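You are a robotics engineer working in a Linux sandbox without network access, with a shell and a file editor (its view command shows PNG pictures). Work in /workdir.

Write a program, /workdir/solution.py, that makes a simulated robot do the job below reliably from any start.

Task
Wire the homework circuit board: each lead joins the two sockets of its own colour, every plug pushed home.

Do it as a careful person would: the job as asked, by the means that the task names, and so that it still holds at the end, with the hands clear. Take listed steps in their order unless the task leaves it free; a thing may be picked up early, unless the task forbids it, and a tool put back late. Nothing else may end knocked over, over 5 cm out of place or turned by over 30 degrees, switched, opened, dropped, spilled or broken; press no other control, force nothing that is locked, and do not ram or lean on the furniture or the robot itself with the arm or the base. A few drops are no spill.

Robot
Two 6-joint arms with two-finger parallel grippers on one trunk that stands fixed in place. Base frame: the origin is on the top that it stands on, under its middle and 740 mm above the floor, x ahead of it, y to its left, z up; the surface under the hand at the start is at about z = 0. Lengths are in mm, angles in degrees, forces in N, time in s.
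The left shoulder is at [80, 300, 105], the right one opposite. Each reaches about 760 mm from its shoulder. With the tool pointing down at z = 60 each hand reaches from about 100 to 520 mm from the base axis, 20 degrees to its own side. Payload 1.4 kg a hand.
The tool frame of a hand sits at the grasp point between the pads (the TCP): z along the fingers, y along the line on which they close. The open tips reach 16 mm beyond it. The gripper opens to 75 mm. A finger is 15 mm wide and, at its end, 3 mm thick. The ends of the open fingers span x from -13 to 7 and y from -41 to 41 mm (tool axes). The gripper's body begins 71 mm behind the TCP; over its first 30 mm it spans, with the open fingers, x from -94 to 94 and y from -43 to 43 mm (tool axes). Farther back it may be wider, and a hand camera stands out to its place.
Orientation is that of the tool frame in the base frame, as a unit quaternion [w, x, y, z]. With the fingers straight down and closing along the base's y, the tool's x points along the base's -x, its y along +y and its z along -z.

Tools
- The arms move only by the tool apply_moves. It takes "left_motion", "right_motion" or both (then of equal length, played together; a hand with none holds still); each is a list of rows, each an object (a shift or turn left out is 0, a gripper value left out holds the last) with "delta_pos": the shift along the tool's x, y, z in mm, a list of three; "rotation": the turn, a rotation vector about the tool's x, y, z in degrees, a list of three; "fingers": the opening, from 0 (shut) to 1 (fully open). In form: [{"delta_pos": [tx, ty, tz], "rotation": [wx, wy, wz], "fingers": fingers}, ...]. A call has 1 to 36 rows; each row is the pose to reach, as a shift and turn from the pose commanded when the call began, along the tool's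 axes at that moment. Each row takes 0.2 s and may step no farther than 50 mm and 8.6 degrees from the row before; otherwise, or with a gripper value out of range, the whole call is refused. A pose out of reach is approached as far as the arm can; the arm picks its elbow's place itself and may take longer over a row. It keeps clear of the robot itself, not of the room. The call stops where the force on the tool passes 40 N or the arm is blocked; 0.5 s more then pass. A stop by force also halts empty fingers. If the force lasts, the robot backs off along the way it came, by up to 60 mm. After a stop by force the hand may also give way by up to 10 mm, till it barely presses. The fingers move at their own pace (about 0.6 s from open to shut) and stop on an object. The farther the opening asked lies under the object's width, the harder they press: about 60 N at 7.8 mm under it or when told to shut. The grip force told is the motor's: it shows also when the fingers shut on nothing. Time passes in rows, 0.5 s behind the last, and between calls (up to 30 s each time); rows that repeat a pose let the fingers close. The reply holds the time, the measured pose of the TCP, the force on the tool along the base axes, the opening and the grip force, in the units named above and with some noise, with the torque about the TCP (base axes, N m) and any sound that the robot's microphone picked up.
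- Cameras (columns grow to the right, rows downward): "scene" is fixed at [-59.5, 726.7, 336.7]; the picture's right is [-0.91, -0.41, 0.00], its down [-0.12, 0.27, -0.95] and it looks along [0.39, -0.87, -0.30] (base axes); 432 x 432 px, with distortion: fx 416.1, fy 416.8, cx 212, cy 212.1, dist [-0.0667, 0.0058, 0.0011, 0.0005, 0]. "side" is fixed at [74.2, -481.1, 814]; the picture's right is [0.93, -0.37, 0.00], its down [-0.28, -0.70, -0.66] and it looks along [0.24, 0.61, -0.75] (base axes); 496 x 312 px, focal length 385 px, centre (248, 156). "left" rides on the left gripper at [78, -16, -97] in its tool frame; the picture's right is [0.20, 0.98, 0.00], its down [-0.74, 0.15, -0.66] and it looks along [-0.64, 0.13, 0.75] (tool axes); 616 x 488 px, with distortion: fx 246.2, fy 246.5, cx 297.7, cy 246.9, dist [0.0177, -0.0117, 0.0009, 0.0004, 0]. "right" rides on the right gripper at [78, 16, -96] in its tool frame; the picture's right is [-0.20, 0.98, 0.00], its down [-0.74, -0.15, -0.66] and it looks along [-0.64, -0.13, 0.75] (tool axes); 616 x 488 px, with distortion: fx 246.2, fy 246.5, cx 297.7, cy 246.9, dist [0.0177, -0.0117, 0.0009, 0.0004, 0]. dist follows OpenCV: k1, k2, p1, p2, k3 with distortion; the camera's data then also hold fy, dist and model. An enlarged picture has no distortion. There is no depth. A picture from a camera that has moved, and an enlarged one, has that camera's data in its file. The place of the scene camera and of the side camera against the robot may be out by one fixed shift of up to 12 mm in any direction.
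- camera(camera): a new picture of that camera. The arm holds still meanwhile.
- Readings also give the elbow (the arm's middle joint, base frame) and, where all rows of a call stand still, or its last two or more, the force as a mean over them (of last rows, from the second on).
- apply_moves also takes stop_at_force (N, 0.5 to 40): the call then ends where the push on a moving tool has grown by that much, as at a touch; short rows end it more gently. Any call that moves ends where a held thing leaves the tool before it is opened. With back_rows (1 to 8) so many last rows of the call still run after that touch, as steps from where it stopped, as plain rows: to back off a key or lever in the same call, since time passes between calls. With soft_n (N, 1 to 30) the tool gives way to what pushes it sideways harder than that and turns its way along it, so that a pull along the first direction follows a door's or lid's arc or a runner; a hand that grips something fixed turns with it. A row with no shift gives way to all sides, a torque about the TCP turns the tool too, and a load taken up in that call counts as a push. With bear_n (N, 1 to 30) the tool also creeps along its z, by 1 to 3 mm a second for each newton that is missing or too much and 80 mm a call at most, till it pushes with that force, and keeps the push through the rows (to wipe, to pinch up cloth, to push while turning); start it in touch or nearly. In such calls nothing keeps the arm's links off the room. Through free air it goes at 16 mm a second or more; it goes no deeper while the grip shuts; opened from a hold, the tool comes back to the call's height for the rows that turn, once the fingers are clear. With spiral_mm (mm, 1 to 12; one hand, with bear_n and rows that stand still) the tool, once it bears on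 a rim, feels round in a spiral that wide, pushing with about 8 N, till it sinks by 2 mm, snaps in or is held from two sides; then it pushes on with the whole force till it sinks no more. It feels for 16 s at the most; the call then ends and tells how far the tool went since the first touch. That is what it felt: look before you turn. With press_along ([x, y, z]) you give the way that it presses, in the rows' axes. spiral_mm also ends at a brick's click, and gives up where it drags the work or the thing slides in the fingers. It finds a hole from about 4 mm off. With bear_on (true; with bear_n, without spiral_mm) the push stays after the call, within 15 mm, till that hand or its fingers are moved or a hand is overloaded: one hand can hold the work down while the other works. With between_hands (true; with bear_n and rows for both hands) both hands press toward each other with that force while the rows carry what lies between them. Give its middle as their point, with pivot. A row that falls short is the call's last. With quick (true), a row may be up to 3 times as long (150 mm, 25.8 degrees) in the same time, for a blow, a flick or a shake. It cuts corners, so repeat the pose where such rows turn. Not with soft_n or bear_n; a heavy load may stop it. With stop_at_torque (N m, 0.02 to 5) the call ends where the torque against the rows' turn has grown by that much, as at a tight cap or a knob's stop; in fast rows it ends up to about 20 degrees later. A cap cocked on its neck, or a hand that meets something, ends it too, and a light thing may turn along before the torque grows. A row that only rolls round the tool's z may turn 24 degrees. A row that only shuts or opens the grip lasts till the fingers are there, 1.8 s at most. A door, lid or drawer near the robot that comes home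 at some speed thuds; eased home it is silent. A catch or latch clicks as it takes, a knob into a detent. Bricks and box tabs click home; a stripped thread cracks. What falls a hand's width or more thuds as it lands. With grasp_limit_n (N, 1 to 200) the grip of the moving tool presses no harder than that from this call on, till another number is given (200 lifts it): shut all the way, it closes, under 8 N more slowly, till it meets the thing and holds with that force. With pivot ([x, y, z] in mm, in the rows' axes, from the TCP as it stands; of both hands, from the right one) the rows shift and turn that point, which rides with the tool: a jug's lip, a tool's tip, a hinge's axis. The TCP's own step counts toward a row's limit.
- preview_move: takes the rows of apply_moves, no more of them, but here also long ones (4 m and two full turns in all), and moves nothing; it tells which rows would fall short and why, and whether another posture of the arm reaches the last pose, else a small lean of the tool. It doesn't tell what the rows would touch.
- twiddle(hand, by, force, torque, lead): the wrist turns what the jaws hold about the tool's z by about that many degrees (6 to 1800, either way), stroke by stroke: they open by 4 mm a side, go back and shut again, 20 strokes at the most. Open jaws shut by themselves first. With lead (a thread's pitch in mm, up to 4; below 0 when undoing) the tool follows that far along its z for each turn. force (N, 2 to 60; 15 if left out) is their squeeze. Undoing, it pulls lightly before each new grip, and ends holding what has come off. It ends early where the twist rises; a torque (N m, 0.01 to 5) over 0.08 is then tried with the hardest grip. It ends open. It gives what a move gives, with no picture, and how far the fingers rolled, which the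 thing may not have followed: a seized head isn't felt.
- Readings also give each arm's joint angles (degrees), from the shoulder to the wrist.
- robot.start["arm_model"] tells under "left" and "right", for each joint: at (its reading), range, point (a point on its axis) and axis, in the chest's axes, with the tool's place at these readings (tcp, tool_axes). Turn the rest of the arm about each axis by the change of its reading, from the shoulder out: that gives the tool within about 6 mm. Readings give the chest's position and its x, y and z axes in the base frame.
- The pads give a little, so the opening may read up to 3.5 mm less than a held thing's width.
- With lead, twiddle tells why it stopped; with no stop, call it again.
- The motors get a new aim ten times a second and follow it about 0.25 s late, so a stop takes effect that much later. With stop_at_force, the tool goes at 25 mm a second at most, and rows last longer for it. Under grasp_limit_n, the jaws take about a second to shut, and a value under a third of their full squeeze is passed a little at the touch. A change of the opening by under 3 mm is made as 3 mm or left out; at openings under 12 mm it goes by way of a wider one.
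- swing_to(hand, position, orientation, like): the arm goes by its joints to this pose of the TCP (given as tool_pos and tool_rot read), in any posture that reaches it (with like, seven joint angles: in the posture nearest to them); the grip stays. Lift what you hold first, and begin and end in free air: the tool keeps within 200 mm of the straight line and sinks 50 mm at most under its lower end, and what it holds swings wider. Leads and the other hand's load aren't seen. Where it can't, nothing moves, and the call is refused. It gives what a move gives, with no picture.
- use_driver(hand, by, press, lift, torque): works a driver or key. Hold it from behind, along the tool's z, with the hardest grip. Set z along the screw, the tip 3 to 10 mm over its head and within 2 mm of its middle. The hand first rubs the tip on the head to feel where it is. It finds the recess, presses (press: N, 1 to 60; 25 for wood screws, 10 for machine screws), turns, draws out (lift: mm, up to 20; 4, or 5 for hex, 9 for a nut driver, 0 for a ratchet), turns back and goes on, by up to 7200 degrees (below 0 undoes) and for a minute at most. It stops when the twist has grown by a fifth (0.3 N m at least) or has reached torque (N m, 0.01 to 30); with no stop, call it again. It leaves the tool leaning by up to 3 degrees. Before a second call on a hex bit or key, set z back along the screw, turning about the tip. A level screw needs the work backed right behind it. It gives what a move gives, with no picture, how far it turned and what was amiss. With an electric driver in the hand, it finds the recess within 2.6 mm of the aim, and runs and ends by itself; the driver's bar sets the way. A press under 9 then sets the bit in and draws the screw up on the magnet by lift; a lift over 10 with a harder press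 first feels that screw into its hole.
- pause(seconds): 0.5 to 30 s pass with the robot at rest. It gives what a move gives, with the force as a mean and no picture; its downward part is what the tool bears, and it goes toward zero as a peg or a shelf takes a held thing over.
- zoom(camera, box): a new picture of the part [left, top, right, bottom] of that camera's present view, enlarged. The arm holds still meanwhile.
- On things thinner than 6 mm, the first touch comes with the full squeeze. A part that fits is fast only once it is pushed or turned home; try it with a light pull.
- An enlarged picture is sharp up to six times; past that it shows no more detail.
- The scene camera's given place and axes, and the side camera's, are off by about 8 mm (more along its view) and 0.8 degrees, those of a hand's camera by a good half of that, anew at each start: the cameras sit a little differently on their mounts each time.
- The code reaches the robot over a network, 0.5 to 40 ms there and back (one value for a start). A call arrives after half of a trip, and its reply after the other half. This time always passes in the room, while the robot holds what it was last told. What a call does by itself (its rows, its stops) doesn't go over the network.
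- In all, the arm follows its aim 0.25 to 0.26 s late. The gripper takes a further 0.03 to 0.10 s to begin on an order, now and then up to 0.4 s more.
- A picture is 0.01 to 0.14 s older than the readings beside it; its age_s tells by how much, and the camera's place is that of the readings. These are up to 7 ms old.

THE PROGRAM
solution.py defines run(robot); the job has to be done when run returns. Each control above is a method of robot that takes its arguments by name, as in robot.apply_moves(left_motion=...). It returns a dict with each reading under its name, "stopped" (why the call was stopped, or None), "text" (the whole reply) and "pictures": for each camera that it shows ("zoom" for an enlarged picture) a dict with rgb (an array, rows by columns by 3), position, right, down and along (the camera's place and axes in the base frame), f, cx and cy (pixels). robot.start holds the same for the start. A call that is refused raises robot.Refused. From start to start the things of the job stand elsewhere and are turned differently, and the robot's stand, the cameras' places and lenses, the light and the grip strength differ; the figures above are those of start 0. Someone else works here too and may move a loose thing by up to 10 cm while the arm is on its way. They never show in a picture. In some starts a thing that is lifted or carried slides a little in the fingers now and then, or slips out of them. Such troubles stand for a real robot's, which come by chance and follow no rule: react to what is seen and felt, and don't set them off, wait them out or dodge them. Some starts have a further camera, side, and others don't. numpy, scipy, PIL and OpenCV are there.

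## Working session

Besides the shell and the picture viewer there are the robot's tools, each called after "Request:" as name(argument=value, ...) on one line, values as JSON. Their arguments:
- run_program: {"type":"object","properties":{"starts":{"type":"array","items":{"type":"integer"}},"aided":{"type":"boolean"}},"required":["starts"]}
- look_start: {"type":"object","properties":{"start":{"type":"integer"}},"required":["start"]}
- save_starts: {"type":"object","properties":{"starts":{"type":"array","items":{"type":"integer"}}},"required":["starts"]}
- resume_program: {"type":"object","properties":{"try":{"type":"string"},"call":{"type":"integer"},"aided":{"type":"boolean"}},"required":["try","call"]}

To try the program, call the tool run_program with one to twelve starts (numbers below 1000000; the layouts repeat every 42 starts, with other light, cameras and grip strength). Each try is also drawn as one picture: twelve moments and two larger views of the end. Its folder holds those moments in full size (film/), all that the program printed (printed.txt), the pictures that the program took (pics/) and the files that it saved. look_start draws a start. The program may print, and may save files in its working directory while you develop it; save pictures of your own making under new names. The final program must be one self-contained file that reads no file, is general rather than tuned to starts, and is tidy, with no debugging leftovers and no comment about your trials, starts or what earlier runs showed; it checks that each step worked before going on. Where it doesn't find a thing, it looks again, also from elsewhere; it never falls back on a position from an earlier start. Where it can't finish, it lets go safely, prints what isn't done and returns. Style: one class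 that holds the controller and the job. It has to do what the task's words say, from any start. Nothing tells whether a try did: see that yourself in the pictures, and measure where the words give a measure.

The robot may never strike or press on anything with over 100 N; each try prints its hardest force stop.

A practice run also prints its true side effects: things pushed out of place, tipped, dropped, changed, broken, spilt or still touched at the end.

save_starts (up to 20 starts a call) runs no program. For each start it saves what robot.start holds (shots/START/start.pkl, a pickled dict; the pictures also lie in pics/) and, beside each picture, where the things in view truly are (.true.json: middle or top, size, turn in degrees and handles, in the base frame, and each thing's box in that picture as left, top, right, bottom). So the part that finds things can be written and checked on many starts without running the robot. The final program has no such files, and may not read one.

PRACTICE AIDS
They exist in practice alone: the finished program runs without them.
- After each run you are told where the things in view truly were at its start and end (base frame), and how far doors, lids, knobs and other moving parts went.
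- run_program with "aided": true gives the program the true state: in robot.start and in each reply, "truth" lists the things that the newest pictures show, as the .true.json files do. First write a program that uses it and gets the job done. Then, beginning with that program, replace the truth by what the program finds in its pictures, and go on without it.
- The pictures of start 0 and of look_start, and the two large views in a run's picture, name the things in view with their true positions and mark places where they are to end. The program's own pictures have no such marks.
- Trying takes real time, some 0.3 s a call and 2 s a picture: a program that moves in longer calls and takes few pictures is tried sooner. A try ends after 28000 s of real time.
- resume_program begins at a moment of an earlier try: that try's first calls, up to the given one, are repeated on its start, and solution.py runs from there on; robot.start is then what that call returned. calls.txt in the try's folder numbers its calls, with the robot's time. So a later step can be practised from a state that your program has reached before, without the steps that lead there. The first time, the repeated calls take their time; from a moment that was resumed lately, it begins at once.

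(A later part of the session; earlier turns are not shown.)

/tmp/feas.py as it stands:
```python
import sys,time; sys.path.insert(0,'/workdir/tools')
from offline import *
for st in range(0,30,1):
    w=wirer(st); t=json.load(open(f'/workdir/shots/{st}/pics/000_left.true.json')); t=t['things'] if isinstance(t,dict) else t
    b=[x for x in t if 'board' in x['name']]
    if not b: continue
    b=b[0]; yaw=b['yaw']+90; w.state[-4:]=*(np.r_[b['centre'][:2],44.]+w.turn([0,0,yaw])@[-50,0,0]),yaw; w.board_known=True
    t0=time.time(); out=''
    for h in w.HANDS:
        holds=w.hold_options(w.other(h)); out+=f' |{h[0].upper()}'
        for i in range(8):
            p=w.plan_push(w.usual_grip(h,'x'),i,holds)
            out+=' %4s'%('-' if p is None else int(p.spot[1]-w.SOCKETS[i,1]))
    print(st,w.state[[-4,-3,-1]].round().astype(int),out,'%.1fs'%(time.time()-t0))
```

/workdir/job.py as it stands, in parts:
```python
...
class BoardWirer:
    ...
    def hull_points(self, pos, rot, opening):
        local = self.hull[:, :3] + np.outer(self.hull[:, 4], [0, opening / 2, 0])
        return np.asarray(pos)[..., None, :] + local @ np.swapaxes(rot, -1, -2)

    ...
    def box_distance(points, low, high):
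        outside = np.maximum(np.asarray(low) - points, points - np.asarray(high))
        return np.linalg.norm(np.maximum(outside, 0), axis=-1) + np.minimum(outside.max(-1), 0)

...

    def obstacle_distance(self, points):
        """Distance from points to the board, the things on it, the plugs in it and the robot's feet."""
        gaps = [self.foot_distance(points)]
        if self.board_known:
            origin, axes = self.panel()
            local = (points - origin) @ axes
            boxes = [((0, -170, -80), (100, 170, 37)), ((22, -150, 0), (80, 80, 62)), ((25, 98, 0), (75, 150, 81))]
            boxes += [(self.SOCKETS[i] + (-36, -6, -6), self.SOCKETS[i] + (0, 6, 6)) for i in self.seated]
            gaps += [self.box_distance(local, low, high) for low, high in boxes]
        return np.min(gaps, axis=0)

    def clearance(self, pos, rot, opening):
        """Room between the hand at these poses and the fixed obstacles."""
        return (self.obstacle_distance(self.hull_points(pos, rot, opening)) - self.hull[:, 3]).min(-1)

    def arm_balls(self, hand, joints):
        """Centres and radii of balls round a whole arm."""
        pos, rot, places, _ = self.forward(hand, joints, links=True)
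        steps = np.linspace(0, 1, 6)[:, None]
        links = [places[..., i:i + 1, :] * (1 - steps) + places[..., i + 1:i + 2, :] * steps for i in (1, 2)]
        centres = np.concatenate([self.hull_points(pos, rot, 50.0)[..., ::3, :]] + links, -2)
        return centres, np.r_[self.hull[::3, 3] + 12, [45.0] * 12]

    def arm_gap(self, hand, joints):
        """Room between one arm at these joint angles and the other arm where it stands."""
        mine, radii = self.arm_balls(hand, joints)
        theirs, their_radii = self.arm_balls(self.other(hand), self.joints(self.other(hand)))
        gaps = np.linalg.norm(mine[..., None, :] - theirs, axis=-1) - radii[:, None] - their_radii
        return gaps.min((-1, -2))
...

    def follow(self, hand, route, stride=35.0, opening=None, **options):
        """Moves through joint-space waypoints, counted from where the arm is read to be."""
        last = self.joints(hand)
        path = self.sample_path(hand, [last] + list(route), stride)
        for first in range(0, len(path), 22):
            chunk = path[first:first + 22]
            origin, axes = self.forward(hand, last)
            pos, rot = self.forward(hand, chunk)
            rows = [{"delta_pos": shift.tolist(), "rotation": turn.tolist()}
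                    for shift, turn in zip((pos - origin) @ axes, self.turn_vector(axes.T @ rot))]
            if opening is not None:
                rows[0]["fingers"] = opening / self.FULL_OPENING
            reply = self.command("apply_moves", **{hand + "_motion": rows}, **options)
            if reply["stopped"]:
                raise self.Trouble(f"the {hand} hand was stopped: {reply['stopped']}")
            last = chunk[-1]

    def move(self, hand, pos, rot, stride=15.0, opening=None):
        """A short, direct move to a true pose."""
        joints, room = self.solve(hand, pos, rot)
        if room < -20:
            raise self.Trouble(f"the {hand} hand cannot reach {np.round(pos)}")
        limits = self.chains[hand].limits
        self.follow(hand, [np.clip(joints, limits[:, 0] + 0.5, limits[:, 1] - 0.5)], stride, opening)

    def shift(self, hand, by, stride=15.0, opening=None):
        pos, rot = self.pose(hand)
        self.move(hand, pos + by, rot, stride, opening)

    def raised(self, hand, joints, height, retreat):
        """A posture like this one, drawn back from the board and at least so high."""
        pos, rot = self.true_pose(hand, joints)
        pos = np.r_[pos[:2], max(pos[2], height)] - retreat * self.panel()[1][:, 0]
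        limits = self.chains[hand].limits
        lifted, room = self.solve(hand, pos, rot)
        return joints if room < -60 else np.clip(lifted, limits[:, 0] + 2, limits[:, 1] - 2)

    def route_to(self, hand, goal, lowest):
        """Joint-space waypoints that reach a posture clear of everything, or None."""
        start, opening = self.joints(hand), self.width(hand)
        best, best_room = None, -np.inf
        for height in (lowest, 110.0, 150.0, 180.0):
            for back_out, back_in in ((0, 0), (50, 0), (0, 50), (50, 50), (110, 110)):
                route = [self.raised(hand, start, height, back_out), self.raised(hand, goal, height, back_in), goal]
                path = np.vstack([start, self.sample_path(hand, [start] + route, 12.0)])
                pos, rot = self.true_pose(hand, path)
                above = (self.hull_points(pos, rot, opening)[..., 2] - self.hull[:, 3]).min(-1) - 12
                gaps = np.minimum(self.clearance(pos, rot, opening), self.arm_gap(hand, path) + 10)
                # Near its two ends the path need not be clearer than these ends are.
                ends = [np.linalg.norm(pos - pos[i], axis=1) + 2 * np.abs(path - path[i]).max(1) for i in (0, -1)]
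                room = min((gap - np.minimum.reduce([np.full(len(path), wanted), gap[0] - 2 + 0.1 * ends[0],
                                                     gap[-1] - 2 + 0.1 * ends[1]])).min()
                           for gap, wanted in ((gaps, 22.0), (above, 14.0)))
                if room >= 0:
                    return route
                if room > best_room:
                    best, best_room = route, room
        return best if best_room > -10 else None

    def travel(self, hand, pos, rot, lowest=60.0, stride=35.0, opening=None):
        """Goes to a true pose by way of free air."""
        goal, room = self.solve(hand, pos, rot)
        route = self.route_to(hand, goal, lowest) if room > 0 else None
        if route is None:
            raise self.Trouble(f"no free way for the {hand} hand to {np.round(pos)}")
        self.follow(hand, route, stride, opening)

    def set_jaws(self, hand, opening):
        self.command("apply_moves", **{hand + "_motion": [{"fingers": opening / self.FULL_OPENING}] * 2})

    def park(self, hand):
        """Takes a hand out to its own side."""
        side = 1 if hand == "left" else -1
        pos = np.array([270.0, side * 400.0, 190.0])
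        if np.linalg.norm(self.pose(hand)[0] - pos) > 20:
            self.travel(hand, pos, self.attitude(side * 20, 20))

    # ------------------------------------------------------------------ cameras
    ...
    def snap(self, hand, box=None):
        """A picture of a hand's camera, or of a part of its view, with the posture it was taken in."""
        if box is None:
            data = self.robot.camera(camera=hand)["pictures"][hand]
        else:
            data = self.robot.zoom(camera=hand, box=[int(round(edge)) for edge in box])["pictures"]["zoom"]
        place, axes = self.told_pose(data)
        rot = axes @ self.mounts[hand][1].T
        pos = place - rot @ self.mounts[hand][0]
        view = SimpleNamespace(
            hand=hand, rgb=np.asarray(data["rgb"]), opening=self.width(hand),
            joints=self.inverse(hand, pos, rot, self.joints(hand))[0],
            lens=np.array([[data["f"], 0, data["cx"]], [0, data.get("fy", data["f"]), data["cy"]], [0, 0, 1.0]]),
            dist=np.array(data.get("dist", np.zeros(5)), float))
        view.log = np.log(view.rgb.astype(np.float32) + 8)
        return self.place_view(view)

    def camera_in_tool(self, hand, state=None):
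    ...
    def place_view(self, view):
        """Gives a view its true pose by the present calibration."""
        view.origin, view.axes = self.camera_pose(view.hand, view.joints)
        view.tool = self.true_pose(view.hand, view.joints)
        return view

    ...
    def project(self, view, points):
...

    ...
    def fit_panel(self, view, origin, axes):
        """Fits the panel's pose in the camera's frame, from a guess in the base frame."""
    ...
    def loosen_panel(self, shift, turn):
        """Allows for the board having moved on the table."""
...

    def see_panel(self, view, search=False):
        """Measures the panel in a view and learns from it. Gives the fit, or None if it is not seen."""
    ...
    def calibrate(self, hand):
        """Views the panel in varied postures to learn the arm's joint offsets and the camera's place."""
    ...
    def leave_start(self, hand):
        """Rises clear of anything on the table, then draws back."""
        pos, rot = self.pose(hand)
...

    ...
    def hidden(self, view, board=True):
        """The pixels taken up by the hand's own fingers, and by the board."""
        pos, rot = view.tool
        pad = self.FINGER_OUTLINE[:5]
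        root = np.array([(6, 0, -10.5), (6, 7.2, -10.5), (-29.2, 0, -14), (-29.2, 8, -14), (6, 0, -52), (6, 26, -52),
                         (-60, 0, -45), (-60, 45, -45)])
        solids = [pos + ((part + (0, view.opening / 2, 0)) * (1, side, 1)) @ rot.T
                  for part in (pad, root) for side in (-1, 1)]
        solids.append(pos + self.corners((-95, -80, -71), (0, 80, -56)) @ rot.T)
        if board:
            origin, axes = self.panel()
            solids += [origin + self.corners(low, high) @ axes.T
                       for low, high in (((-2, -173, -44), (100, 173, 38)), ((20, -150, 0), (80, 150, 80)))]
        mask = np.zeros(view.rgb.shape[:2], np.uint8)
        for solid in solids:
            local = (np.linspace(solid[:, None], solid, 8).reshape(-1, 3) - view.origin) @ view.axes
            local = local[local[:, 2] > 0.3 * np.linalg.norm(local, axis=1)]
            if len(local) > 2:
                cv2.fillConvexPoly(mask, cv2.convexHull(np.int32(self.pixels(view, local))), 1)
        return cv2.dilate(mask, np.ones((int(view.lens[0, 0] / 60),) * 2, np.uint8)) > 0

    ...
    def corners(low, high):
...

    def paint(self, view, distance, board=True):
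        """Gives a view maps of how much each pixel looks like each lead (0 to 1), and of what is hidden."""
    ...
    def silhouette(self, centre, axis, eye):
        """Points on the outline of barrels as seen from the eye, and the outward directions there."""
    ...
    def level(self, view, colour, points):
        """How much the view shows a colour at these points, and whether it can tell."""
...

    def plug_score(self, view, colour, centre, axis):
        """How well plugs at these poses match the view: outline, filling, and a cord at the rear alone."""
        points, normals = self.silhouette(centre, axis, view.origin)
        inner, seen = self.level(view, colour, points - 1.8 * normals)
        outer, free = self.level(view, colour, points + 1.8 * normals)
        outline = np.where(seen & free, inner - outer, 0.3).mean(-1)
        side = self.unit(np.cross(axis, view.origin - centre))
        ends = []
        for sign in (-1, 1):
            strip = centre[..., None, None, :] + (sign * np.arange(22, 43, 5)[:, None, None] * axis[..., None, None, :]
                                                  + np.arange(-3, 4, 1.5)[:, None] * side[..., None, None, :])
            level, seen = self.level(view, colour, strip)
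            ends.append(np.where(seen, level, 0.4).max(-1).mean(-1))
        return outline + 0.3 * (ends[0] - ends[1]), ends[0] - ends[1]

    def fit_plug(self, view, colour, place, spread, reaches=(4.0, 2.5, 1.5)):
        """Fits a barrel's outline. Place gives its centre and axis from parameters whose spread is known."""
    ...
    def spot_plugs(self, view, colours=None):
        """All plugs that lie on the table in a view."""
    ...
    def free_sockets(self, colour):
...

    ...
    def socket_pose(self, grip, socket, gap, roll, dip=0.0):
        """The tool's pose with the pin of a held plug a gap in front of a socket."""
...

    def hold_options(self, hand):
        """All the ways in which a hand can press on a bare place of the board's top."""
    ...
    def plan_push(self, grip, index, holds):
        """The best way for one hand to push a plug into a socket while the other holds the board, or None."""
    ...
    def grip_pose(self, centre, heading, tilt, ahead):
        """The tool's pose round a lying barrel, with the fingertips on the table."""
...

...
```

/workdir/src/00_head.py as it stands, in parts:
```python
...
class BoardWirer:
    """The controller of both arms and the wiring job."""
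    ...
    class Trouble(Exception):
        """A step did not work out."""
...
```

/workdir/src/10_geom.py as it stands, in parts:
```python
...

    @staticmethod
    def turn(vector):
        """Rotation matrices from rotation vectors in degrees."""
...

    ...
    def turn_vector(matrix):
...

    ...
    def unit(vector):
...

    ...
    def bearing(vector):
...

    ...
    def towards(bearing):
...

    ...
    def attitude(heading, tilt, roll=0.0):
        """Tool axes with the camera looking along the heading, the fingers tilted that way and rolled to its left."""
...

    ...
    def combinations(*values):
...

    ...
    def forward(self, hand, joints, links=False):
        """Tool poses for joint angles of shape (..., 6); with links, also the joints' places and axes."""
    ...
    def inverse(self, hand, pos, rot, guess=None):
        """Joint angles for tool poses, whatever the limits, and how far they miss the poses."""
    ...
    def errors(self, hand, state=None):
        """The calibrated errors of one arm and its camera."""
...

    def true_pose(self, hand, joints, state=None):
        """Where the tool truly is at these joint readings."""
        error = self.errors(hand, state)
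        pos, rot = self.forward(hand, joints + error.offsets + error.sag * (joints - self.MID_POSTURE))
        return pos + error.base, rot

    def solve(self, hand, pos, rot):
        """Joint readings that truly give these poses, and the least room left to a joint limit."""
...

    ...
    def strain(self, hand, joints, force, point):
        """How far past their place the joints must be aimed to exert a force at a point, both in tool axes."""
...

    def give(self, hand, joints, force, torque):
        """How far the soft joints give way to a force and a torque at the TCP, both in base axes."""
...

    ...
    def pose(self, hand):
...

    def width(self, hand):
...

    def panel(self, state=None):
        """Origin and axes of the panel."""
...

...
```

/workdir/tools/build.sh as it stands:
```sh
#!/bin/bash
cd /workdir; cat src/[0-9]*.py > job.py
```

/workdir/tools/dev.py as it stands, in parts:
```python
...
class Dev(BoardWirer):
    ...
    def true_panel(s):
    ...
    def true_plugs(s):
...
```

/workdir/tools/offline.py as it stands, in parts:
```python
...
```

```bash
cd /workdir; cat > tools/ed.py <<'E'
import glob
def sub(old,new):
    hits=[f for f in sorted(glob.glob('/workdir/src/*.py')) if old in open(f).read()]
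    assert len(hits)==1,(hits,old)
    s=open(hits[0]).read(); assert s.count(old)==1,(s.count(old),old); open(hits[0],'w').write(s.replace(old,new))
E
python3 - <<'E'
import sys; sys.path.insert(0,'tools')
from ed import sub
sub('''    def obstacle_distance(self, points):''','''    def obstacle_distance(self, points, body=True):''')
sub('''            boxes = [((0, -170, -80), (100, 170, 37)), ((22, -150, 0), (80, 80, 62)), ((25, 98, 0), (75, 150, 81))]
            boxes += [(self.SOCKETS[i] + (-36, -6, -6), self.SOCKETS[i] + (0, 6, 6)) for i in self.seated]
            gaps += [self.box_distance(local, low, high) for low, high in boxes]
        return np.min(gaps, axis=0)

    def clearance(self, pos, rot, opening):
        """Room between the hand at these poses and the fixed obstacles."""
        return (self.obstacle_distance(self.hull_points(pos, rot, opening)) - self.hull[:, 3]).min(-1)
''','''            boxes = [self.BODY] * body + self.FITTINGS + self.plug_boxes()
            gaps += [self.box_distance(local, low, high) for low, high in boxes]
        return np.min(gaps, axis=0)

    def plug_boxes(self):
        return [(self.SOCKETS[i] + (-36, -6, -6), self.SOCKETS[i] + (0, 6, 6)) for i in self.seated]

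    def clearance(self, pos, rot, opening, body=True):
        """Room between the hand at these poses and the fixed obstacles."""
        return (self.obstacle_distance(self.hull_points(pos, rot, opening), body) - self.hull[:, 3]).min(-1)
''')
sub('''        local = self.hull[:, :3] + np.outer(self.hull[:, 4], [0, opening / 2, 0])''','''        local = self.hull[:, :3] + np.multiply.outer(np.multiply.outer(opening, self.hull[:, 4]), [0, 0.5, 0])''')
sub('''        centres = np.concatenate([self.hull_points(pos, rot, 50.0)[..., ::3, :]] + links, -2)
        return centres, np.r_[self.hull[::3, 3] + 12, [45.0] * 12]

    def arm_gap(self, hand, joints):
        """Room between one arm at these joint angles and the other arm where it stands."""
        mine, radii = self.arm_balls(hand, joints)
        theirs, their_radii = self.arm_balls(self.other(hand), self.joints(self.other(hand)))
''','''        centres = np.concatenate([self.hull_points(pos, rot, 30.0)] + links, -2)
        return centres, np.r_[self.hull[:, 3] + 4, [45.0] * 12]

    def arm_gap(self, hand, joints, other_joints=None):
        """Room between one arm at these joint angles and the other arm, by default where it stands."""
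        other = self.other(hand)
        mine, radii = self.arm_balls(hand, joints)
        theirs, their_radii = self.arm_balls(other, self.joints(other) if other_joints is None else other_joints)
''')
sub('''        pos, rot, places, _ = self.forward(hand, joints, links=True)
        steps''','''        pos, rot, places, _ = self.true_pose(hand, joints, links=True)
        steps''')
sub('''    def true_pose(self, hand, joints, state=None):
        """Where the tool truly is at these joint readings."""
        error = self.errors(hand, state)
        pos, rot = self.forward(hand, joints + error.offsets + error.sag * (joints - self.MID_POSTURE))
        return pos + error.base, rot
''','''    def true_pose(self, hand, joints, state=None, links=False):
        """Where the tool truly is at these joint readings."""
        error = self.errors(hand, state)
        pos, *rest = self.forward(hand, joints + error.offsets + error.sag * (joints - self.MID_POSTURE), links)
        return (pos + error.base, *rest)
''')
sub('''    def follow(self, hand, route, stride=35.0, opening=None, **options):
        """Moves through joint-space waypoints, counted from where the arm is read to be."""
        last = self.joints(hand)
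''','''    def follow(self, hand, route, stride=35.0, opening=None, start=None):
        """Moves through joint-space waypoints, by default counted from where the arm is read to be."""
        last = self.joints(hand) if start is None else start
''')
sub('''**{hand + "_motion": rows}, **options)''','''**{hand + "_motion": rows})''')
sub('''    def raised(self''','''    def exert(self, hand, force=(0.0, 0.0, 0.0), point=(0.0, 0.0, 0.0), goal=None):
        """Aims the soft joints so that at a posture, by default the present one, the hand exerts this force."""
        joints = self.joints(hand)
        aim = joints - self.give(hand, joints, *(np.array(self.reading[hand + key]) for key in ("_ft_force", "_ft_torque")))
        goal = joints if goal is None else goal
        self.follow(hand, [goal + self.strain(hand, goal, np.array(force), np.array(point))], stride=9.0, start=aim)

    def relax(self, hand):
        """Takes the load off a hand where it stands."""
        for _ in range(3):
            if np.linalg.norm(self.reading[hand + "_ft_force"]) > 3.5:
                self.exert(hand)

    def raised(self''')
sub('''                gaps = np.minimum(self.clearance(pos, rot, opening), self.arm_gap(hand, path) + 10)
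''','''                gaps = np.minimum(self.clearance(pos, rot, opening), self.arm_gap(hand, path))
                if self.held and self.held.hand == hand:
                    gaps = np.minimum(gaps, self.obstacle_distance(pos + rot @ self.tip(self.held)))
''')
sub('''    def park(self, hand):
        """Takes a hand out to its own side."""
        side = 1 if hand == "left" else -1
        pos = np.array([270.0, side * 400.0, 190.0])
        if np.linalg.norm(self.pose(hand)[0] - pos) > 20:
            self.travel(hand, pos, self.attitude(side * 20, 20))
''','''    def parking(self, hand):
        side = 1 if hand == "left" else -1
        return np.array([270.0, side * 400.0, 190.0]), self.attitude(side * 20, 20)

    def parked(self, hand):
        return np.linalg.norm(self.pose(hand)[0] - self.parking(hand)[0]) < 30

    def park(self, hand):
        """Takes a hand out to its own side."""
        if not self.parked(hand):
            self.travel(hand, *self.parking(hand), lowest=110.0, stride=45.0)
''')
sub('''        view = SimpleNamespace(
            hand=hand, rgb=np.asarray(data["rgb"]), opening=self.width(hand),
            joints=self.inverse(hand, pos, rot, self.joints(hand))[0],
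            lens=np.array([[data["f"], 0, data["cx"]], [0, data.get("fy", data["f"]), data["cy"]], [0, 0, 1.0]]),
            dist=np.array(data.get("dist", np.zeros(5)), float))
        view.log = np.log(view.rgb.astype(np.float32) + 8)
        return self.place_view(view)
''','''        view = self.make_view(hand, data, self.inverse(hand, pos, rot, self.joints(hand))[0])
        view.log = np.log(view.rgb.astype(np.float32) + 8)
        return view

    def make_view(self, hand, data, joints):
        lens = np.array([[data["f"], 0, data["cx"]], [0, data.get("fy", data["f"]), data["cy"]], [0, 0, 1.0]])
        return self.place_view(SimpleNamespace(hand=hand, rgb=np.asarray(data["rgb"]), opening=self.width(hand), lens=lens,
                                               dist=np.array(data.get("dist", np.zeros(5)), float), joints=joints))

    def close_look(self, hand, point, reach, board=True):
        """An enlarged and painted view of what lies within reach of a point."""
        wide = self.make_view(hand, self.robot.start["pictures"][hand], self.joints(hand))
        size, distance = np.array(wide.rgb.shape[1::-1]), np.linalg.norm(point - wide.origin)
        half = np.clip(reach * wide.lens[0, 0] / distance, 41, 200) * size / size[1]
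        middle = np.clip(self.project(wide, point), half, size - half)
        return self.paint(self.snap(hand, np.r_[middle - half, middle + half]), distance, board)
''')
sub('''            solids += [origin + self.corners(low, high) @ axes.T
                       for low, high in (((-2, -173, -44), (100, 173, 38)), ((20, -150, 0), (80, 150, 80)))]
''','''            boxes = [((0, -171, -44), (100, 171, 37))] + self.FITTINGS + self.plug_boxes()
            solids += [origin + self.corners(low, high) @ axes.T for low, high in boxes]
            other = self.other(view.hand)
            solids += [centre + self.corners([-radius] * 3, [radius] * 3)
                       for centre, radius in zip(*self.arm_balls(other, self.joints(other)))]
''')
sub('''"""The pixels taken up by the hand's own fingers, and by the board."""''','''"""The pixels taken up by the hand's own fingers, and by the board and the other arm."""''')
sub('''sign * np.arange(22, 43, 5)[:, None, None]''','''sign * np.array([18, 21, 25, 30, 36, 42])[:, None, None]''')
sub('''    @staticmethod
    def segment_distance''','''    def tip(self, plug):
        return plug.centre + self.TIP * plug.axis

    @staticmethod
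    def segment_distance''')
E
tools/build.sh; wc -l src/*; python3 /tmp/feas.py
```

```text
   77 src/00_head.py
  165 src/10_geom.py
  183 src/20_motion.py
   88 src/30_camera.py
  217 src/40_panel.py
  161 src/50_plugs.py
  162 src/70_plan.py
 1053 total
0 [470 108   8]  |L -151 -110  -69  -99 -102  -92  -51    - |R    -   51   92  102  108  149   94  135 4.5s
1 [418 132 -17]  |L -151 -110 -140  -99 -102  -92  -51    - |R    -   51   92  102  108  149   94  135 3.9s
2 [398 154   6]  |L -151 -110 -140  -99 -102  -92  -51    - |R    -   51   92  102  108  149   94  135 4.7s
3 [426  73  -6]  |L -151 -110  -69  -99 -102  -92  -51    - |R    -   51   92  102  108  149   94  135 4.3s
4 [397 160  11]  |L -151 -181 -140  -99 -102  -92  -51    - |R    -   51   92  102  143  149   94  135 4.6s
5 [399 154   0]  |L -151 -110 -140 -143 -102  -92  -51    - |R    -   51   92  102  108  149   94  135 4.5s
6 [388 123  -8]  |L -151 -110 -140  -99 -102  -92  -51    - |R    -   51   92  102  108  149   94  135 4.9s
7 [408 104  -7]  |L -151 -110  -69  -99 -102  -92  -51    - |R    -   51   92  102  108  149   94  135 4.8s
8 [388 156   4]  |L -151 -181 -140  -99 -102  -92  -51    - |R    -   51   92  102  108  149   94  135 4.4s
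9 [411 110   0]  |L -151 -110 -140  -99 -102  -92  -51    - |R    -   51   92  102  108  149   94  135 4.4s
10 [333  37   8]  |L -151 -181 -140  -99 -133  -92  -51    - |R    -   51   92  133  108  184  225  135 6.5s
11 [467  69   0]  |L -151 -110 -140  -99 -102  -92  -51    - |R    -   51   92  102  108  149   94  135 4.1s
12 [404 151  10]  |L -151 -110 -140  -99 -102  -92  -51    - |R    -   51   92  102  108  149   94  135 4.7s
13 [422 116  16]  |L -151 -110 -140  -99 -102  -92  -51    - |R    -   51   92  102  108  149   94  135 4.3s
14 [403 130  12]  |L -151 -181 -140  -99 -102  -92  -51    - |R    -   51   92  102  143  149   94  135 4.7s
15 [442 164  -4]  |L -151 -110  -69  -99 -102  -92  -51    - |R    -    -   92  102  108  149   94  135 3.4s
16 [400  84   9]  |L -151 -110 -140  -99 -102  -92  -51    - |R    -   51   92  102  108  149   94  135 5.5s
17 [400  94  13]  |L -151 -110 -140  -99 -102  -92  -51    - |R    -   51   92  102  108  149   94  135 5.3s
18 [412 138  15]  |L -151 -110 -140 -143 -102  -92  -51    - |R    -   51   92  102  108  149   94  135 4.4s
19 [411 148  11]  |L -151 -110 -140  -99 -102  -92  -51    - |R    -   51   92  102  143  149   94  135 4.3s
20 [466  79   4]  |L -151 -110  -69  -99 -102  -92  -51    - |R    -   51   92  102  108  149   94  135 3.8s
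21 [423  62   3]  |L -151 -110  -69  -99 -102  -92  -51    - |R    -   51   92  102  108  149   94  135 5.4s
22 [395 160   4]  |L -151 -110 -140  -99 -102  -92  -51    - |R    -   51   92  102  108  149   94  135 4.2s
23 [411  67   1]  |L -151 -110 -140  -99 -102  -92  -51    - |R    -   51   92  102  108  149   94  135 5.1s
24 [366 150  -1]  |L -151 -181 -140 -143 -102  -92  -51    - |R    -   51   92  102  174  149   94  135 4.7s
25 [410  64 -17]  |L -151 -110 -140  -99 -133  -92  -51    - |R    -   51   92  102  108  149   94  135 5.0s
26 [364  29  14]  |L -151 -110 -140  -99 -102  -92  -51    - |R    -   51   92  133  108  149   94  135 5.6s
27 [417 178  -2]  |L -151 -110 -140  -99 -102  -92  -51    - |R    -    -   92  102  108  149   94  135 3.8s
28 [417 120  -3]  |L -151 -110 -140  -99 -102  -92  -51    - |R    -   51   92  102  108  149   94  135 4.7s
29 [373  95   6]  |L -151 -181 -140  -99 -102  -92  -51    - |R    -   51   92  102  143  149   94  135 5.3s
```

```bash
cd /workdir; cat > src/60_find.py <<'E'
    # ------------------------------------------------------------------ finding plugs

    def overlook(self, point, height=150.0):
        """Takes a camera to where it looks steeply down on a point, and gives its view."""
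        heading, tilt, lower, ahead = self.combinations(range(-150, 151, 15), (3, 12), (0, 25, 50), (55, 85, 120))
        rot = self.attitude(heading, tilt)
        pos = point * (1, 1, 0) - ahead[:, None] * self.towards(heading) - rot @ (78, 0, -97) * (1, 1, 0)
        pos[:, 2] = height - lower
        costs = np.abs(heading - self.state[-1]) / 60 + tilt / 15 + lower / 40 + np.abs(ahead - 85) / 60
        costs = np.where(self.clearance(pos, rot, self.FULL_OPENING) > 18, costs, np.inf)
        costs = [np.where(self.solve(hand, pos, rot)[1] > 4, costs + 0.8 * self.parked(hand), np.inf) for hand in self.HANDS]
        side, best = np.unravel_index(np.argmin(costs), np.shape(costs))
        if not np.isfinite(costs[side][best]):
            return None
        hand = self.HANDS[side]
        self.park(self.other(hand))
        self.travel(hand, pos[best], rot[best], lowest=100.0, opening=self.FULL_OPENING)
        view = self.snap(hand)
        self.loosen_panel(2.0, 0.7)
        self.see_panel(view)
        return view

    def note_table(self, view):
        """Renews the map of the table and the hints at plugs wherever a view shows the table well."""
        self.paint(view, view.origin[2])

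        def shown(points):
            return self.level(view, "black", points)[1] & (self.unit(view.origin - points)[..., 2] > 0.55)

        levels = [self.level(view, colour, self.table_grid + 2 * self.UP)[0] for colour in view.maps]
        self.mess = np.where(shown(self.table_grid), np.max(levels, axis=0), self.mess)
        found = self.spot_plugs(view)
        self.hints = found + [hint for hint in self.hints if not shown(hint.centre[None])[0] and not any(
            plug.colour == hint.colour and np.linalg.norm(plug.centre - hint.centre) < 20 for plug in found)]
        return found

    def inspect(self, hand, hint, reach=55.0):
        """The plug that a close look shows near a hint, or None."""
        view = self.close_look(hand, hint.centre, reach)
        plugs = [plug for plug in self.spot_plugs(view, [hint.colour])
                 if plug.score > 0.65 and np.linalg.norm(plug.centre - hint.centre) < 28]
        plug = min(plugs, key=lambda plug: np.linalg.norm(plug.centre - hint.centre), default=None)
        if plug:
            plug.view = view
        return plug

    def search_points(self):
        """Places to look down on, one after another, so that the whole table is seen."""
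        origin, axes = self.panel()
        before = [origin + axes @ (-120, along, 0) for along in (90, -110)]
        beside = [origin + axes @ (30, along, 0) for along in (260, -260)]
        spread = [(200, 180, 0), (230, -90, 0), (300, 350, 0), (330, -240, 0), (110, 110, 0), (110, -110, 0)]
        return before + [np.array(point, float) for point in spread] + beside

    def find_plugs(self, colour):
        """Looks round till it has seen loose plugs of a colour from close by."""
        points, visited = self.search_points(), []
        while True:
            hinted = sorted((hint for hint in self.hints if hint.colour == colour), key=lambda hint: -hint.score)
            point = next((point for point in [hint.centre for hint in hinted] + points
                          if all(np.linalg.norm((point - seen)[:2]) > 45 for seen in visited)), None)
            if point is None:
                raise self.Trouble(f"no loose {colour} plug is to be seen")
            visited.append(point)
            view = self.overlook(point)
            if view is None:
                continue
            near = [hint for hint in self.note_table(view)
                    if hint.colour == colour and self.unit(view.origin - hint.centre)[2] > 0.7]
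            plugs = [self.inspect(view.hand, hint) for hint in sorted(near, key=lambda hint: -hint.score)[:4]]
            self.hints = [hint for hint in self.hints if not any(hint is seen for seen in near)]
            plugs = sorted(filter(None, plugs), key=lambda plug: -plug.score)[:len(self.free_sockets(colour))]
            self.hints += plugs
            if plugs:
                return plugs

    def outline_score(self, view, colour, centres, axes):
        """How well the outlines of barrels at these poses match the view."""
        points, normals = self.silhouette(centres, axes, view.origin)
        inner, seen = self.level(view, colour, points - 1.8 * normals)
        outer, free = self.level(view, colour, points + 1.8 * normals)
        return np.where(seen & free, inner - outer, 0.3).mean(-1)

    def see_held(self, grip):
        """Measures how the plug lies between the fingers, as it may have slid."""
        pos, rot = self.pose(grip.hand)
        view = self.close_look(grip.hand, pos + rot @ grip.centre, 32.0, board=False)
        pos, rot = view.tool
        up = np.cross((0, 1, 0), grip.axis) * (-1, -1, -1)

        def place(change):
            along, rise, pitch, across, yaw = np.moveaxis(change, -1, 0)[..., None]
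            centre = grip.centre + along * grip.axis + rise * up + across * np.array([0, 1, 0])
            axis = self.unit(grip.axis + np.tan(np.radians(pitch)) * up + np.radians(yaw) * np.array([0, 1, 0]))
            return pos + centre @ rot.T, axis @ rot.T

        trials = np.stack(self.combinations((-6, -3, 0, 3, 6), np.arange(-7, 7.1), range(-28, 29, 4), 0, 0), -1)
        doubt = 0.03 * np.linalg.norm(trials / (4, 3, 12, 1, 1), axis=1)
        rough = trials[(self.outline_score(view, grip.colour, *place(trials)) - doubt).argmax()]
        fit = self.fit_plug(view, grip.colour, lambda change: place(rough + change), (2, 2, 5, 0.6, 1), (2.5, 1.5))
        fit.change = rough + fit.change
        if fit.support > 0.5 * fit.visible:
            grip.centre, grip.axis = (fit.centre - pos) @ rot, fit.axis @ rot
        return fit

    def standoff(self, view, panel_fit, index):
        """How far the plug in a socket stands off the panel, by a close look; None if there is no plug."""
        colour, axes = self.SOCKET_COLOURS[index], self.panel()[1]
        socket = self.seen_socket(view, panel_fit, index)
        view = self.close_look(view.hand, socket - 20 * axes[:, 0], 40.0, board=False)

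        def place(change):
            gap, across, rise, yaw, pitch = np.moveaxis(change, -1, 0)[..., None]
            axis = self.unit(axes[:, 0] + np.radians(yaw) * axes[:, 1] + np.radians(pitch) * self.UP)
            return socket - (gap + self.FRONT) * axis + across * axes[:, 1] + rise * self.UP, axis

        trials = np.stack(self.combinations(range(-2, 15), (-2, -1, 0, 1, 2), 0, (-5, 0, 5), 0), -1)
        rough = trials[self.outline_score(view, colour, *place(trials)).argmax()]
        fit = self.fit_plug(view, colour, lambda change: place(rough + change), (3, 1, 0.2, 3, 0.5), (2.5, 1.5))
        return rough[0] + fit.change[0] if fit.support > 0.35 else None

    def seen_socket(self, view, panel_fit, index):
        """The place of a socket as a view shows it, which is truer near the hand than the calibration is."""
        if panel_fit is None:
            return self.socket(index)
        return view.origin + view.axes @ (panel_fit.origin + panel_fit.axes @ self.SOCKETS[index])

E
cat > src/80_handle.py <<'E'
    # ------------------------------------------------------------------ handling plugs

    def touch_down(self, hand, pos, rot):
        """Lowers a hand till it rests lightly on what lies at about the height of this pose."""
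        self.move(hand, pos - 3 * self.UP, rot, stride=8.0)
        for _ in range(3):
            if self.reading[hand + "_ft_force"][2] > 4.0:
                break
            self.shift(hand, -2.5 * self.UP)
        self.exert(hand)

    def pick(self, grip):
        """Takes a lying plug between the fingertips and lifts it."""
        hand, plug = grip.hand, grip.plug

        def pose(height):
            pos, rot = self.grip_pose(plug.centre, self.bearing(plug.axis) + grip.flip, grip.tilt, grip.ahead)
            return pos + height * self.UP, rot

        self.park(self.other(hand))
        self.travel(hand, *pose(45.0), lowest=90.0, opening=60.0)
        seen = self.inspect(hand, plug, 45.0)
        if seen is None or abs(seen.axis @ plug.axis) < 0.9 or np.linalg.norm(seen.centre - plug.centre) > 15:
            raise self.Trouble(f"the {plug.colour} plug is not where it was seen")
        seen.axis *= np.sign(seen.axis @ plug.axis)
        plug = seen
        self.move(hand, *pose(16.0), opening=grip.opening)
        seen = self.fit_lying(self.close_look(hand, plug.centre, 32.0), plug.colour, plug.centre, plug.axis)
        if seen.support > 0.6:
            plug = seen
        self.touch_down(hand, *pose(0.0))
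        self.hints = [hint for hint in self.hints if hint.colour != plug.colour]
        pos, rot = self.pose(hand)
        self.set_jaws(hand, 0.0)
        centre = np.r_[plug.centre[:2], pos[2] + (self.FINGER_OUTLINE @ rot[2]).min() + self.RADIUS]
        self.held = SimpleNamespace(hand=hand, colour=plug.colour, centre=(centre - pos) @ rot * (1, 0, 1),
                                    axis=self.unit(plug.axis * (1, 1, 0) @ rot * (1, 0, 1)), index=None)
        if not 9.0 < self.width(hand) < 13.0:
            self.let_go()
            raise self.Trouble(f"the fingers did not close on the {plug.colour} plug alone")
        self.shift(hand, 45 * self.UP)
        self.check_held()

    def check_held(self):
        if self.width(self.held.hand) < 7.5:
            colour, self.held = self.held.colour, None
            raise self.Trouble(f"the {colour} plug slipped out of the fingers")

    def let_go(self):
        """Opens the fingers a little and takes them off the plug."""
        hand, self.held = self.held.hand, None
        self.set_jaws(hand, 24.0)
        pos, rot = self.pose(hand)
        self.move(hand, pos + 30 * self.UP - 15 * rot[:, 2], rot)

    def lay_down(self, pos, rot):
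        """Lays the held plug on the table, with the tool at this pose."""
        grip = self.held
        self.travel(grip.hand, pos + 35 * self.UP, rot, lowest=90.0, stride=25.0)
        self.check_held()
        self.touch_down(grip.hand, pos, rot)
        self.let_go()
        self.hints.append(SimpleNamespace(colour=grip.colour, centre=pos + rot @ grip.centre, score=2.0))

    def hold_board(self, push):
        """Presses the board down on the table with the other hand's shut fingers."""
        hand, rot, corner = push.holder, push.rot, self.FINGER_OUTLINE[2]
        origin, axes = self.panel()
        pos = origin + axes @ push.spot - rot @ corner
        self.travel(hand, pos + 30 * self.UP, rot, lowest=150.0, opening=0.0)
        self.holder = hand
        self.touch_down(hand, pos, rot)
        rest = self.joints(hand)
        for share in (0.55, 1.0):
            self.exert(hand, -share * self.HOLD_FORCE * rot[2], corner, rest)
            if np.linalg.norm(self.pose(hand)[0] - pos) > 18:
                raise self.Trouble("the holding hand did not come to rest on the board")

    def free_board(self):
        if self.holder:
            hand, self.holder = self.holder, None
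            self.relax(hand)
            self.shift(hand, 30 * self.UP)
            self.park(hand)

    def locate_socket(self, hand, index):
        """Looks at the panel, which may have been moved, and gives the place of a socket."""
        view = self.snap(hand)
        self.loosen_panel(3.0, 1.0)
        fit = self.see_panel(view, search=True)
        if fit is None:
            raise self.Trouble("the panel is not to be seen")
        return self.seen_socket(view, fit, index)

    def depth(self, grip, socket):
        """How far the pin of the held plug has gone past the panel's face, and how far it is off the socket."""
        pos, rot = self.pose(grip.hand)
        local = (pos + rot @ self.tip(grip) - socket) @ self.panel()[1]
        return local[0], np.linalg.norm(local[1:])

    def bring_to_socket(self):
        """Carries the held plug in front of a free socket of its colour, and gives the plan for pushing it in."""
        grip, hand = self.held, self.held.hand
        for _ in range(3):
            holds = self.hold_options(self.other(hand))
            plans = [self.plan_push(grip, index, holds) for index in self.free_sockets(grip.colour)]
            if not any(plans):
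                raise self.Trouble(f"the {grip.colour} plug cannot be pushed in as it is held")
            push = min(filter(None, plans), key=lambda plan: plan.cost)
            planned, tip = self.socket(push.index), self.tip(grip)
            pos, rot = self.socket_pose(grip, planned + 22 * self.UP, 60.0, push.roll, dip=20.0)
            self.travel(hand, pos, rot, lowest=90.0, stride=25.0)
            self.check_held()
            self.see_held(grip)
            if np.linalg.norm(self.locate_socket(hand, push.index) - planned) < 10 and np.linalg.norm(self.tip(grip) - tip) < 6:
                return push
        raise self.Trouble("the board or the held plug keeps moving")

    def enter_socket(self, push):
        """Guides the pin of the held plug into the mouth of the socket. Gives the socket's place."""
        grip, hand = self.held, self.held.hand
        socket = self.socket(push.index)
        for spiral in (4.0, 6.0):
            self.move(hand, *self.socket_pose(grip, socket, 16.0, push.roll))
            for gap in (9.0, 4.0):
                self.check_held()
                socket = self.locate_socket(hand, push.index)
                self.move(hand, *self.socket_pose(grip, socket, gap, push.roll), stride=6.0)
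            self.command("apply_moves", **{hand + "_motion": [{}] * 8}, bear_n=7.0, spiral_mm=spiral,
                         press_along=grip.axis.tolist())
            self.relax(hand)
            self.check_held()
            depth, off = self.depth(grip, socket)
            if depth > 4.0 and off < spiral + 2:
                grip.index = push.index
                return socket
            self.shift(hand, -(max(depth, 0) + 12) * self.panel()[1][:, 0], stride=6.0)
        raise self.Trouble(f"the {grip.colour} plug did not find its socket")

    def push_home(self, socket):
        """Pushes the held plug straight in, harder step by step."""
        grip, hand = self.held, self.held.hand
        pos, rot = self.pose(hand)
        travel = max(self.TIP - self.FRONT - self.depth(grip, socket)[0], 0.0)
        home = self.solve(hand, pos + travel * self.panel()[1][:, 0], rot)[0]
        for force in self.PUSH_FORCES:
            self.exert(hand, force * self.panel()[1][:, 0] @ rot, self.tip(grip), home)
            if self.depth(grip, socket)[0] > self.TIP - self.FRONT + 10:
                break
        self.relax(hand)

E
cat > src/90_job.py <<'E'
    # ------------------------------------------------------------------ the job

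    def wire(self, colour):
        """Puts one more plug of a colour into a socket, or lays it down so that this can be done next."""
        grip = self.plan(self.find_plugs(colour))
        self.pick(grip)
        if grip.landing:
            self.lay_down(*grip.landing)
            return
        push = self.bring_to_socket()
        self.hold_board(push)
        self.push_home(self.enter_socket(push))
        self.set_jaws(grip.hand, 24.0)
        self.free_board()
        self.let_go()
        self.seated.add(push.index)
        self.check_sockets([push.index])

    def check_sockets(self, indices):
        """Looks at plugs that were put in. Gives how far each stands off the panel."""
        view = self.overlook(np.mean([self.socket(i) for i in indices], axis=0) - 20 * self.panel()[1][:, 0], 140.0)
        fit = view and self.fit_panel(view, *self.panel())
        return {index: self.standoff(view, fit, index) for index in indices}

    def recover(self):
        """Leaves both hands empty and clear after a step that failed."""
        for hand in self.HANDS:
            self.relax(hand)
        self.free_board()
        if self.held and self.held.index is None:
            hand = self.held.hand
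            pos, rot = self.pose(hand)
            self.touch_down(hand, pos * (1, 1, 0) + 16 * self.UP - 40 * self.panel()[1][:, 0], rot)
        if self.held:
            self.let_go()

    def next_colour(self):
        """A lead that is half done comes first; leads that gave trouble wait."""
        order = ("black", "red", "blue", "yellow")
        wanted = [colour for colour in order if self.free_sockets(colour)]
        return min(wanted, key=lambda colour: (self.setbacks[colour] // 3, len(self.free_sockets(colour))), default=None)

    def prepare(self):
        for hand in self.HANDS:
            self.leave_start(hand)
        for hand in self.HANDS[::-1]:
            self.park(self.other(hand))
            self.calibrate(hand)

    def run(self):
        self.prepare()
        for _ in range(30):
            colour = self.next_colour()
            if colour is None:
                break
            try:
                self.wire(colour)
            except self.Trouble as trouble:
                print(trouble)
                self.setbacks[colour] += 1
                self.recover()
        for hand in self.HANDS:
            self.park(hand)


def run(robot):
    BoardWirer(robot).run()
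E
python3 - <<'E'
import sys; sys.path.insert(0,'tools')
from ed import sub
sub('''        self.held = None
        self.setbacks''','''        self.held = None                 # the plug in a hand, in that hand's tool frame
        self.holder = None               # the hand that presses on the board
        self.setbacks''')
sub('''        points, normals = self.silhouette(centre, axis, view.origin)
        inner, seen = self.level(view, colour, points - 1.8 * normals)
        outer, free = self.level(view, colour, points + 1.8 * normals)
        outline = np.where(seen & free, inner - outer, 0.3).mean(-1)
''','''        outline = self.outline_score(view, colour, centre, axis)
''')
E
cat > tools/trace.py <<'E'
"""verbose subclass for practice runs (not part of the final program)"""
import sys,time,traceback,pickle; sys.path.insert(0,'/workdir/tools')
from dev import *
class Trace(Dev):
    limit=None
    def __init__(s,robot):
        s.logf=open('trace.txt','w'); s.t0=time.time(); s.saved=[]; super().__init__(robot)
    def log(s,*a):
        print(f'[{s.ncall} {s.reading["time_s"]:.0f}s]',*a,file=s.logf); s.logf.flush()
    def st(s,h):
        r=s.reading; p,R=s.pose(h); return f'pos {p} w {r[h+"_width"]} F {r[h+"_ft_force"]} T {r[h+"_ft_torque"]}'
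    def tp(s,colour,near):
        c=[(np.linalg.norm(b-near),b,s.bearing(d),t) for a,b,d,t in s.true_plugs() if a==colour]
        if not c: return ''
        c=min(c,key=lambda x:x[0]); return f'true {c[1]} {c[2]:.0f} tilt {c[3]}'
    def command(s,name,**k):
        r=super().command(name,**k)
        extra={a:b for a,b in r.items() if not a.startswith(('left_','right_','chest','text','pictures','truth','time','stopped','left joints','right joints'))}
        if r['stopped'] or extra: s.log('    reply',r['stopped'],extra)
        return r
    def snap(s,hand,box=None):
        v=super().snap(hand,box); v.n=s.ncall
        s.saved.append(dict(n=s.ncall,hand=hand,joints=v.joints,opening=v.opening,state=s.state.copy(),seated=set(s.seated),other=s.joints(s.other(hand)),
                            held=s.held and (s.held.colour,s.held.centre.copy(),s.held.axis.copy()),truth=s.true_plugs(),board=s.true_panel()))
        return v
    def note_table(s,view):
        f=super().note_table(view); s.log('survey',view.hand,view.tool[0].round(),' '.join(f'{p.colour}({p.centre[0]:.0f},{p.centre[1]:.0f},{s.bearing(p.axis):.0f}|{p.score:.2f})' for p in f)); return f
    def inspect(s,hand,hint,reach=55.):
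        p=super().inspect(hand,hint,reach)
        s.log('  inspect',hint.colour,hint.centre[:2].round(),'->',p and f'{p.centre} {s.bearing(p.axis):.0f} score {p.score:.2f} lead {p.lead:.2f} sup {p.support:.2f}',s.tp(hint.colour,hint.centre)); return p
    def plan(s,plugs):
        g=super().plan(plugs)
        s.log('PLAN',g.plug.colour,g.plug.centre[:2].round(),g.hand,'flip',g.flip,'tilt',g.tilt,'ahead %.1f'%g.ahead,'open',g.opening,'cost %.1f'%g.cost,'land',g.landing and (g.landing[0].round(),round(s.bearing(g.landing[1][:,1])-90+g.flip))); return g
    def fit_lying(s,view,colour,centre,axis):
        f=super().fit_lying(view,colour,centre,axis)
        if sys._getframe(1).f_code.co_name=='pick': s.log('  low look',f.centre,'%.0f'%s.bearing(f.axis),'sup %.2f'%f.support)
        return f
    def touch_down(s,hand,pos,rot):
        super().touch_down(hand,pos,rot); s.log('  touch',hand,'off',s.pose(hand)[0]-pos,'F',s.reading[hand+'_ft_force'])
    def pick(s,g):
        super().pick(g); s.log('  picked w',s.width(g.hand),s.reading[g.hand+'_finger_force'],'held',s.held.centre)
    def see_held(s,g):
        f=super().see_held(g); s.log('  held change',f.change,'sup %.2f vis %.2f'%(f.support,f.visible)); return f
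    def bring_to_socket(s):
        p=super().bring_to_socket(); s.log('  push',p.index,'roll',p.roll,'holder',p.spot,'hd %.0f'%(s.bearing(p.rot[:,1])-90),'tilt %.0f'%np.degrees(np.arccos(-p.rot[2,2])),'cost %.1f'%p.cost); return p
    def hold_board(s,p):
        super().hold_board(p); o,A=s.panel(); P,R=s.pose(p.holder)
        s.log('  holding',(P+R@s.FINGER_OUTLINE[2]-o)@A,'F',s.reading[p.holder+'_ft_force'],'turn',s.turn_vector(R@p.rot.T))
    def locate_socket(s,hand,index):
        before=s.socket(index); k=super().locate_socket(hand,index); s.log('  socket moved',k-before,'vs filtered',k-s.socket(index)); return k
    def depth(s,grip,socket):
        P,R=s.pose(grip.hand); A=s.panel()[1]
        s.log('    tip',(P+R@s.tip(grip)-socket)@A,'axis',np.degrees((R@grip.axis)@A)[1:],'F',s.reading[grip.hand+'_ft_force'],'T',s.reading[grip.hand+'_ft_torque'],'w',s.width(grip.hand))
        return super().depth(grip,socket)
    def standoff(s,view,fit,index):
        g=super().standoff(view,fit,index); tp=s.true_panel(); t=''
        if tp is not None:
            A=s.turn([0,0,tp[1]]); so=tp[0]+A@s.SOCKETS[index]
            c=[(b-so)@A for a,b,d,_ in s.true_plugs() if a==s.SOCKET_COLOURS[index]]
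            if c: t=f'true gap {-min(c,key=np.linalg.norm)[0]-14:.1f} board {tp[0]} {tp[1]}'
        s.log('CHECK',index,'gap',g if g is None else round(g,1),'fit',fit and fit.support,t); return g
    def wire(s,colour):
        if s.limit is not None and len(s.seated)>=s.limit: raise KeyboardInterrupt
        try: return super().wire(colour)
        except s.Trouble as t: s.log('TROUBLE',t); raise
    def go(s):
        try: s.run()
        except KeyboardInterrupt: pass
        except Exception: traceback.print_exc(file=sys.stdout); traceback.print_exc(file=s.logf)
        print('seated',sorted(s.seated),'calls',s.ncall,'real %.0f s'%(time.time()-s.t0)); s.logf.close(); pickle.dump(s.saved,open('views.pkl','wb'))
E
mv tools/trace.py tools/tracer.py
cat > solution.py <<'E'
import sys; sys.path.insert(0,'/workdir/tools')
from tracer import *
def run(robot):
    w=Trace(robot); w.limit=2; w.go()
E
tools/build.sh; python3 -c "import solution"
```

```text
(no output)
```

Request:
run_program(starts=[0], aided=true)

```text
start 0: the program ran to its end; ended at 1172 s after 717 calls; force stops 0; side effects: none; picture: runs/012_start0/film.png
truly, at the start (base frame, mm): yellow test lead middle [212.0, 104.0, 6.0]; yellow banana plug middle [201.0, 231.0, 6.0], turned -1.0 degrees; yellow banana plug middle [242.0, 230.0, 6.0], turned -1.0 degrees; blue test lead middle [286.0, 86.0, 4.0]; blue banana plug middle [271.0, 212.0, 6.0], turned 0.0 degrees; blue banana plug middle [312.0, 212.0, 6.0], turned 0.0 degrees; red test lead middle [391.0, -26.0, 4.0]; black test lead middle [352.0, 93.0, 4.0]; black banana plug middle [346.0, 212.0, 6.0], turned -3.0 degrees; black banana plug middle [386.0, 210.0, 6.0], turned -3.0 degrees; homework circuit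 board middle [520.0, 115.0, 62.0], turned -82.0 degrees; yellow fish t-shirt middle [476.0, 628.0, 32.0], its own corners (two of the hem, then the upper outer ends) [[458.0, 619.0, 21.0], [479.0, 613.0, 1.0], [495.0, 688.0, 1.0], [500.0, 523.0, 8.0]], the middle of its top edge [538.0, 624.0, 1.0], 19% lying open
truly, at the end (base frame, mm): yellow test lead middle [191.0, 116.0, 6.0]; yellow banana plug middle [199.0, 231.0, 6.0], turned 0.0 degrees; yellow banana plug middle [184.0, 250.0, 6.0], turned 7.0 degrees; blue test lead middle [277.0, 85.0, 4.0]; blue banana plug middle [277.0, 210.0, 6.0], turned -11.0 degrees; blue banana plug middle [314.0, 210.0, 6.0], turned -7.0 degrees; red test lead middle [304.0, 42.0, 4.0]; red banana plug middle [321.0, -87.0, 6.0], turned -170.0 degrees; red banana plug middle [363.0, 62.0, 7.0], turned -60.0 degrees; black test lead middle [286.0, 14.0, 5.0]; black banana plug middle [293.0, 101.0, 8.0], turned 100.0 degrees; black banana plug middle [363.0, 115.0, 7.0], turned -70.0 degrees; yellow fish t-shirt middle [476.0, 628.0, 32.0], its own corners (two of the hem, then the upper outer ends) [[458.0, 619.0, 21.0], [479.0, 613.0, 1.0], [495.0, 688.0, 1.0], [500.0, 523.0, 8.0]], the middle of its top edge [538.0, 624.0, 1.0], 19% lying open; homework circuit board middle [521.0, 115.0, 62.0], turned -81.0 degrees
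the fingers did not close on the black plug alone
the fingers did not close on the black plug alone
the holding hand did not come to rest on the board
the right hand was stopped: stopped in row 12 (right hand): the arm was blocked (hand on something outside); the commanded pose is now the measured one
the fingers did not close on the red plug alone
the right hand was stopped: stopped in row 9 (right hand): the arm was blocked (hand on something outside); the commanded pose is now the measured one
the fingers did not close on the blue plug alone
the fingers did not close on the blue plug alone
the fingers did not close on the blue plug alone
the fingers did not close on the yellow plug alone
the yellow plug cannot be pushed in as it is held
the yellow plug cannot be pushed in as it is held
the fingers did not close on the black plug alone
the fingers did not close on the black plug alone
the right hand was stopped: stopped in row 13 (right hand): the arm was blocked (hand on something outside); the commanded pose is now the measured one
the fingers did not close on the red plug alone
the fingers did not close on the red plug alone
the right hand was stopped: stopped in row 11 (right hand): the arm was blocked (hand on something outside); the commanded pose is now the measured one
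the fingers did not close on the blue plug alone
the fingers did not close on the blue plug alone
the fingers did not close on the blue plug alone
the fingers did not close on the yellow plug alone
the fingers did not close on the yellow plug alone
the fingers did not close on the yellow plug alone
the black plug is not where it was seen
the fingers did not close on the black plug alone
the right hand was stopped: stopped in row 13 (right hand): the arm was blocked (hand on something outside); the commanded pose is now the measured one
the fingers did not close on the red plug alone
the right hand was stopped: stopped in row 11 (right hand): the arm was blocked (hand on something outside); the commanded pose is now the measured one
the fingers did not close on the red plug alone
seated [] calls 717 real 1292 s
```

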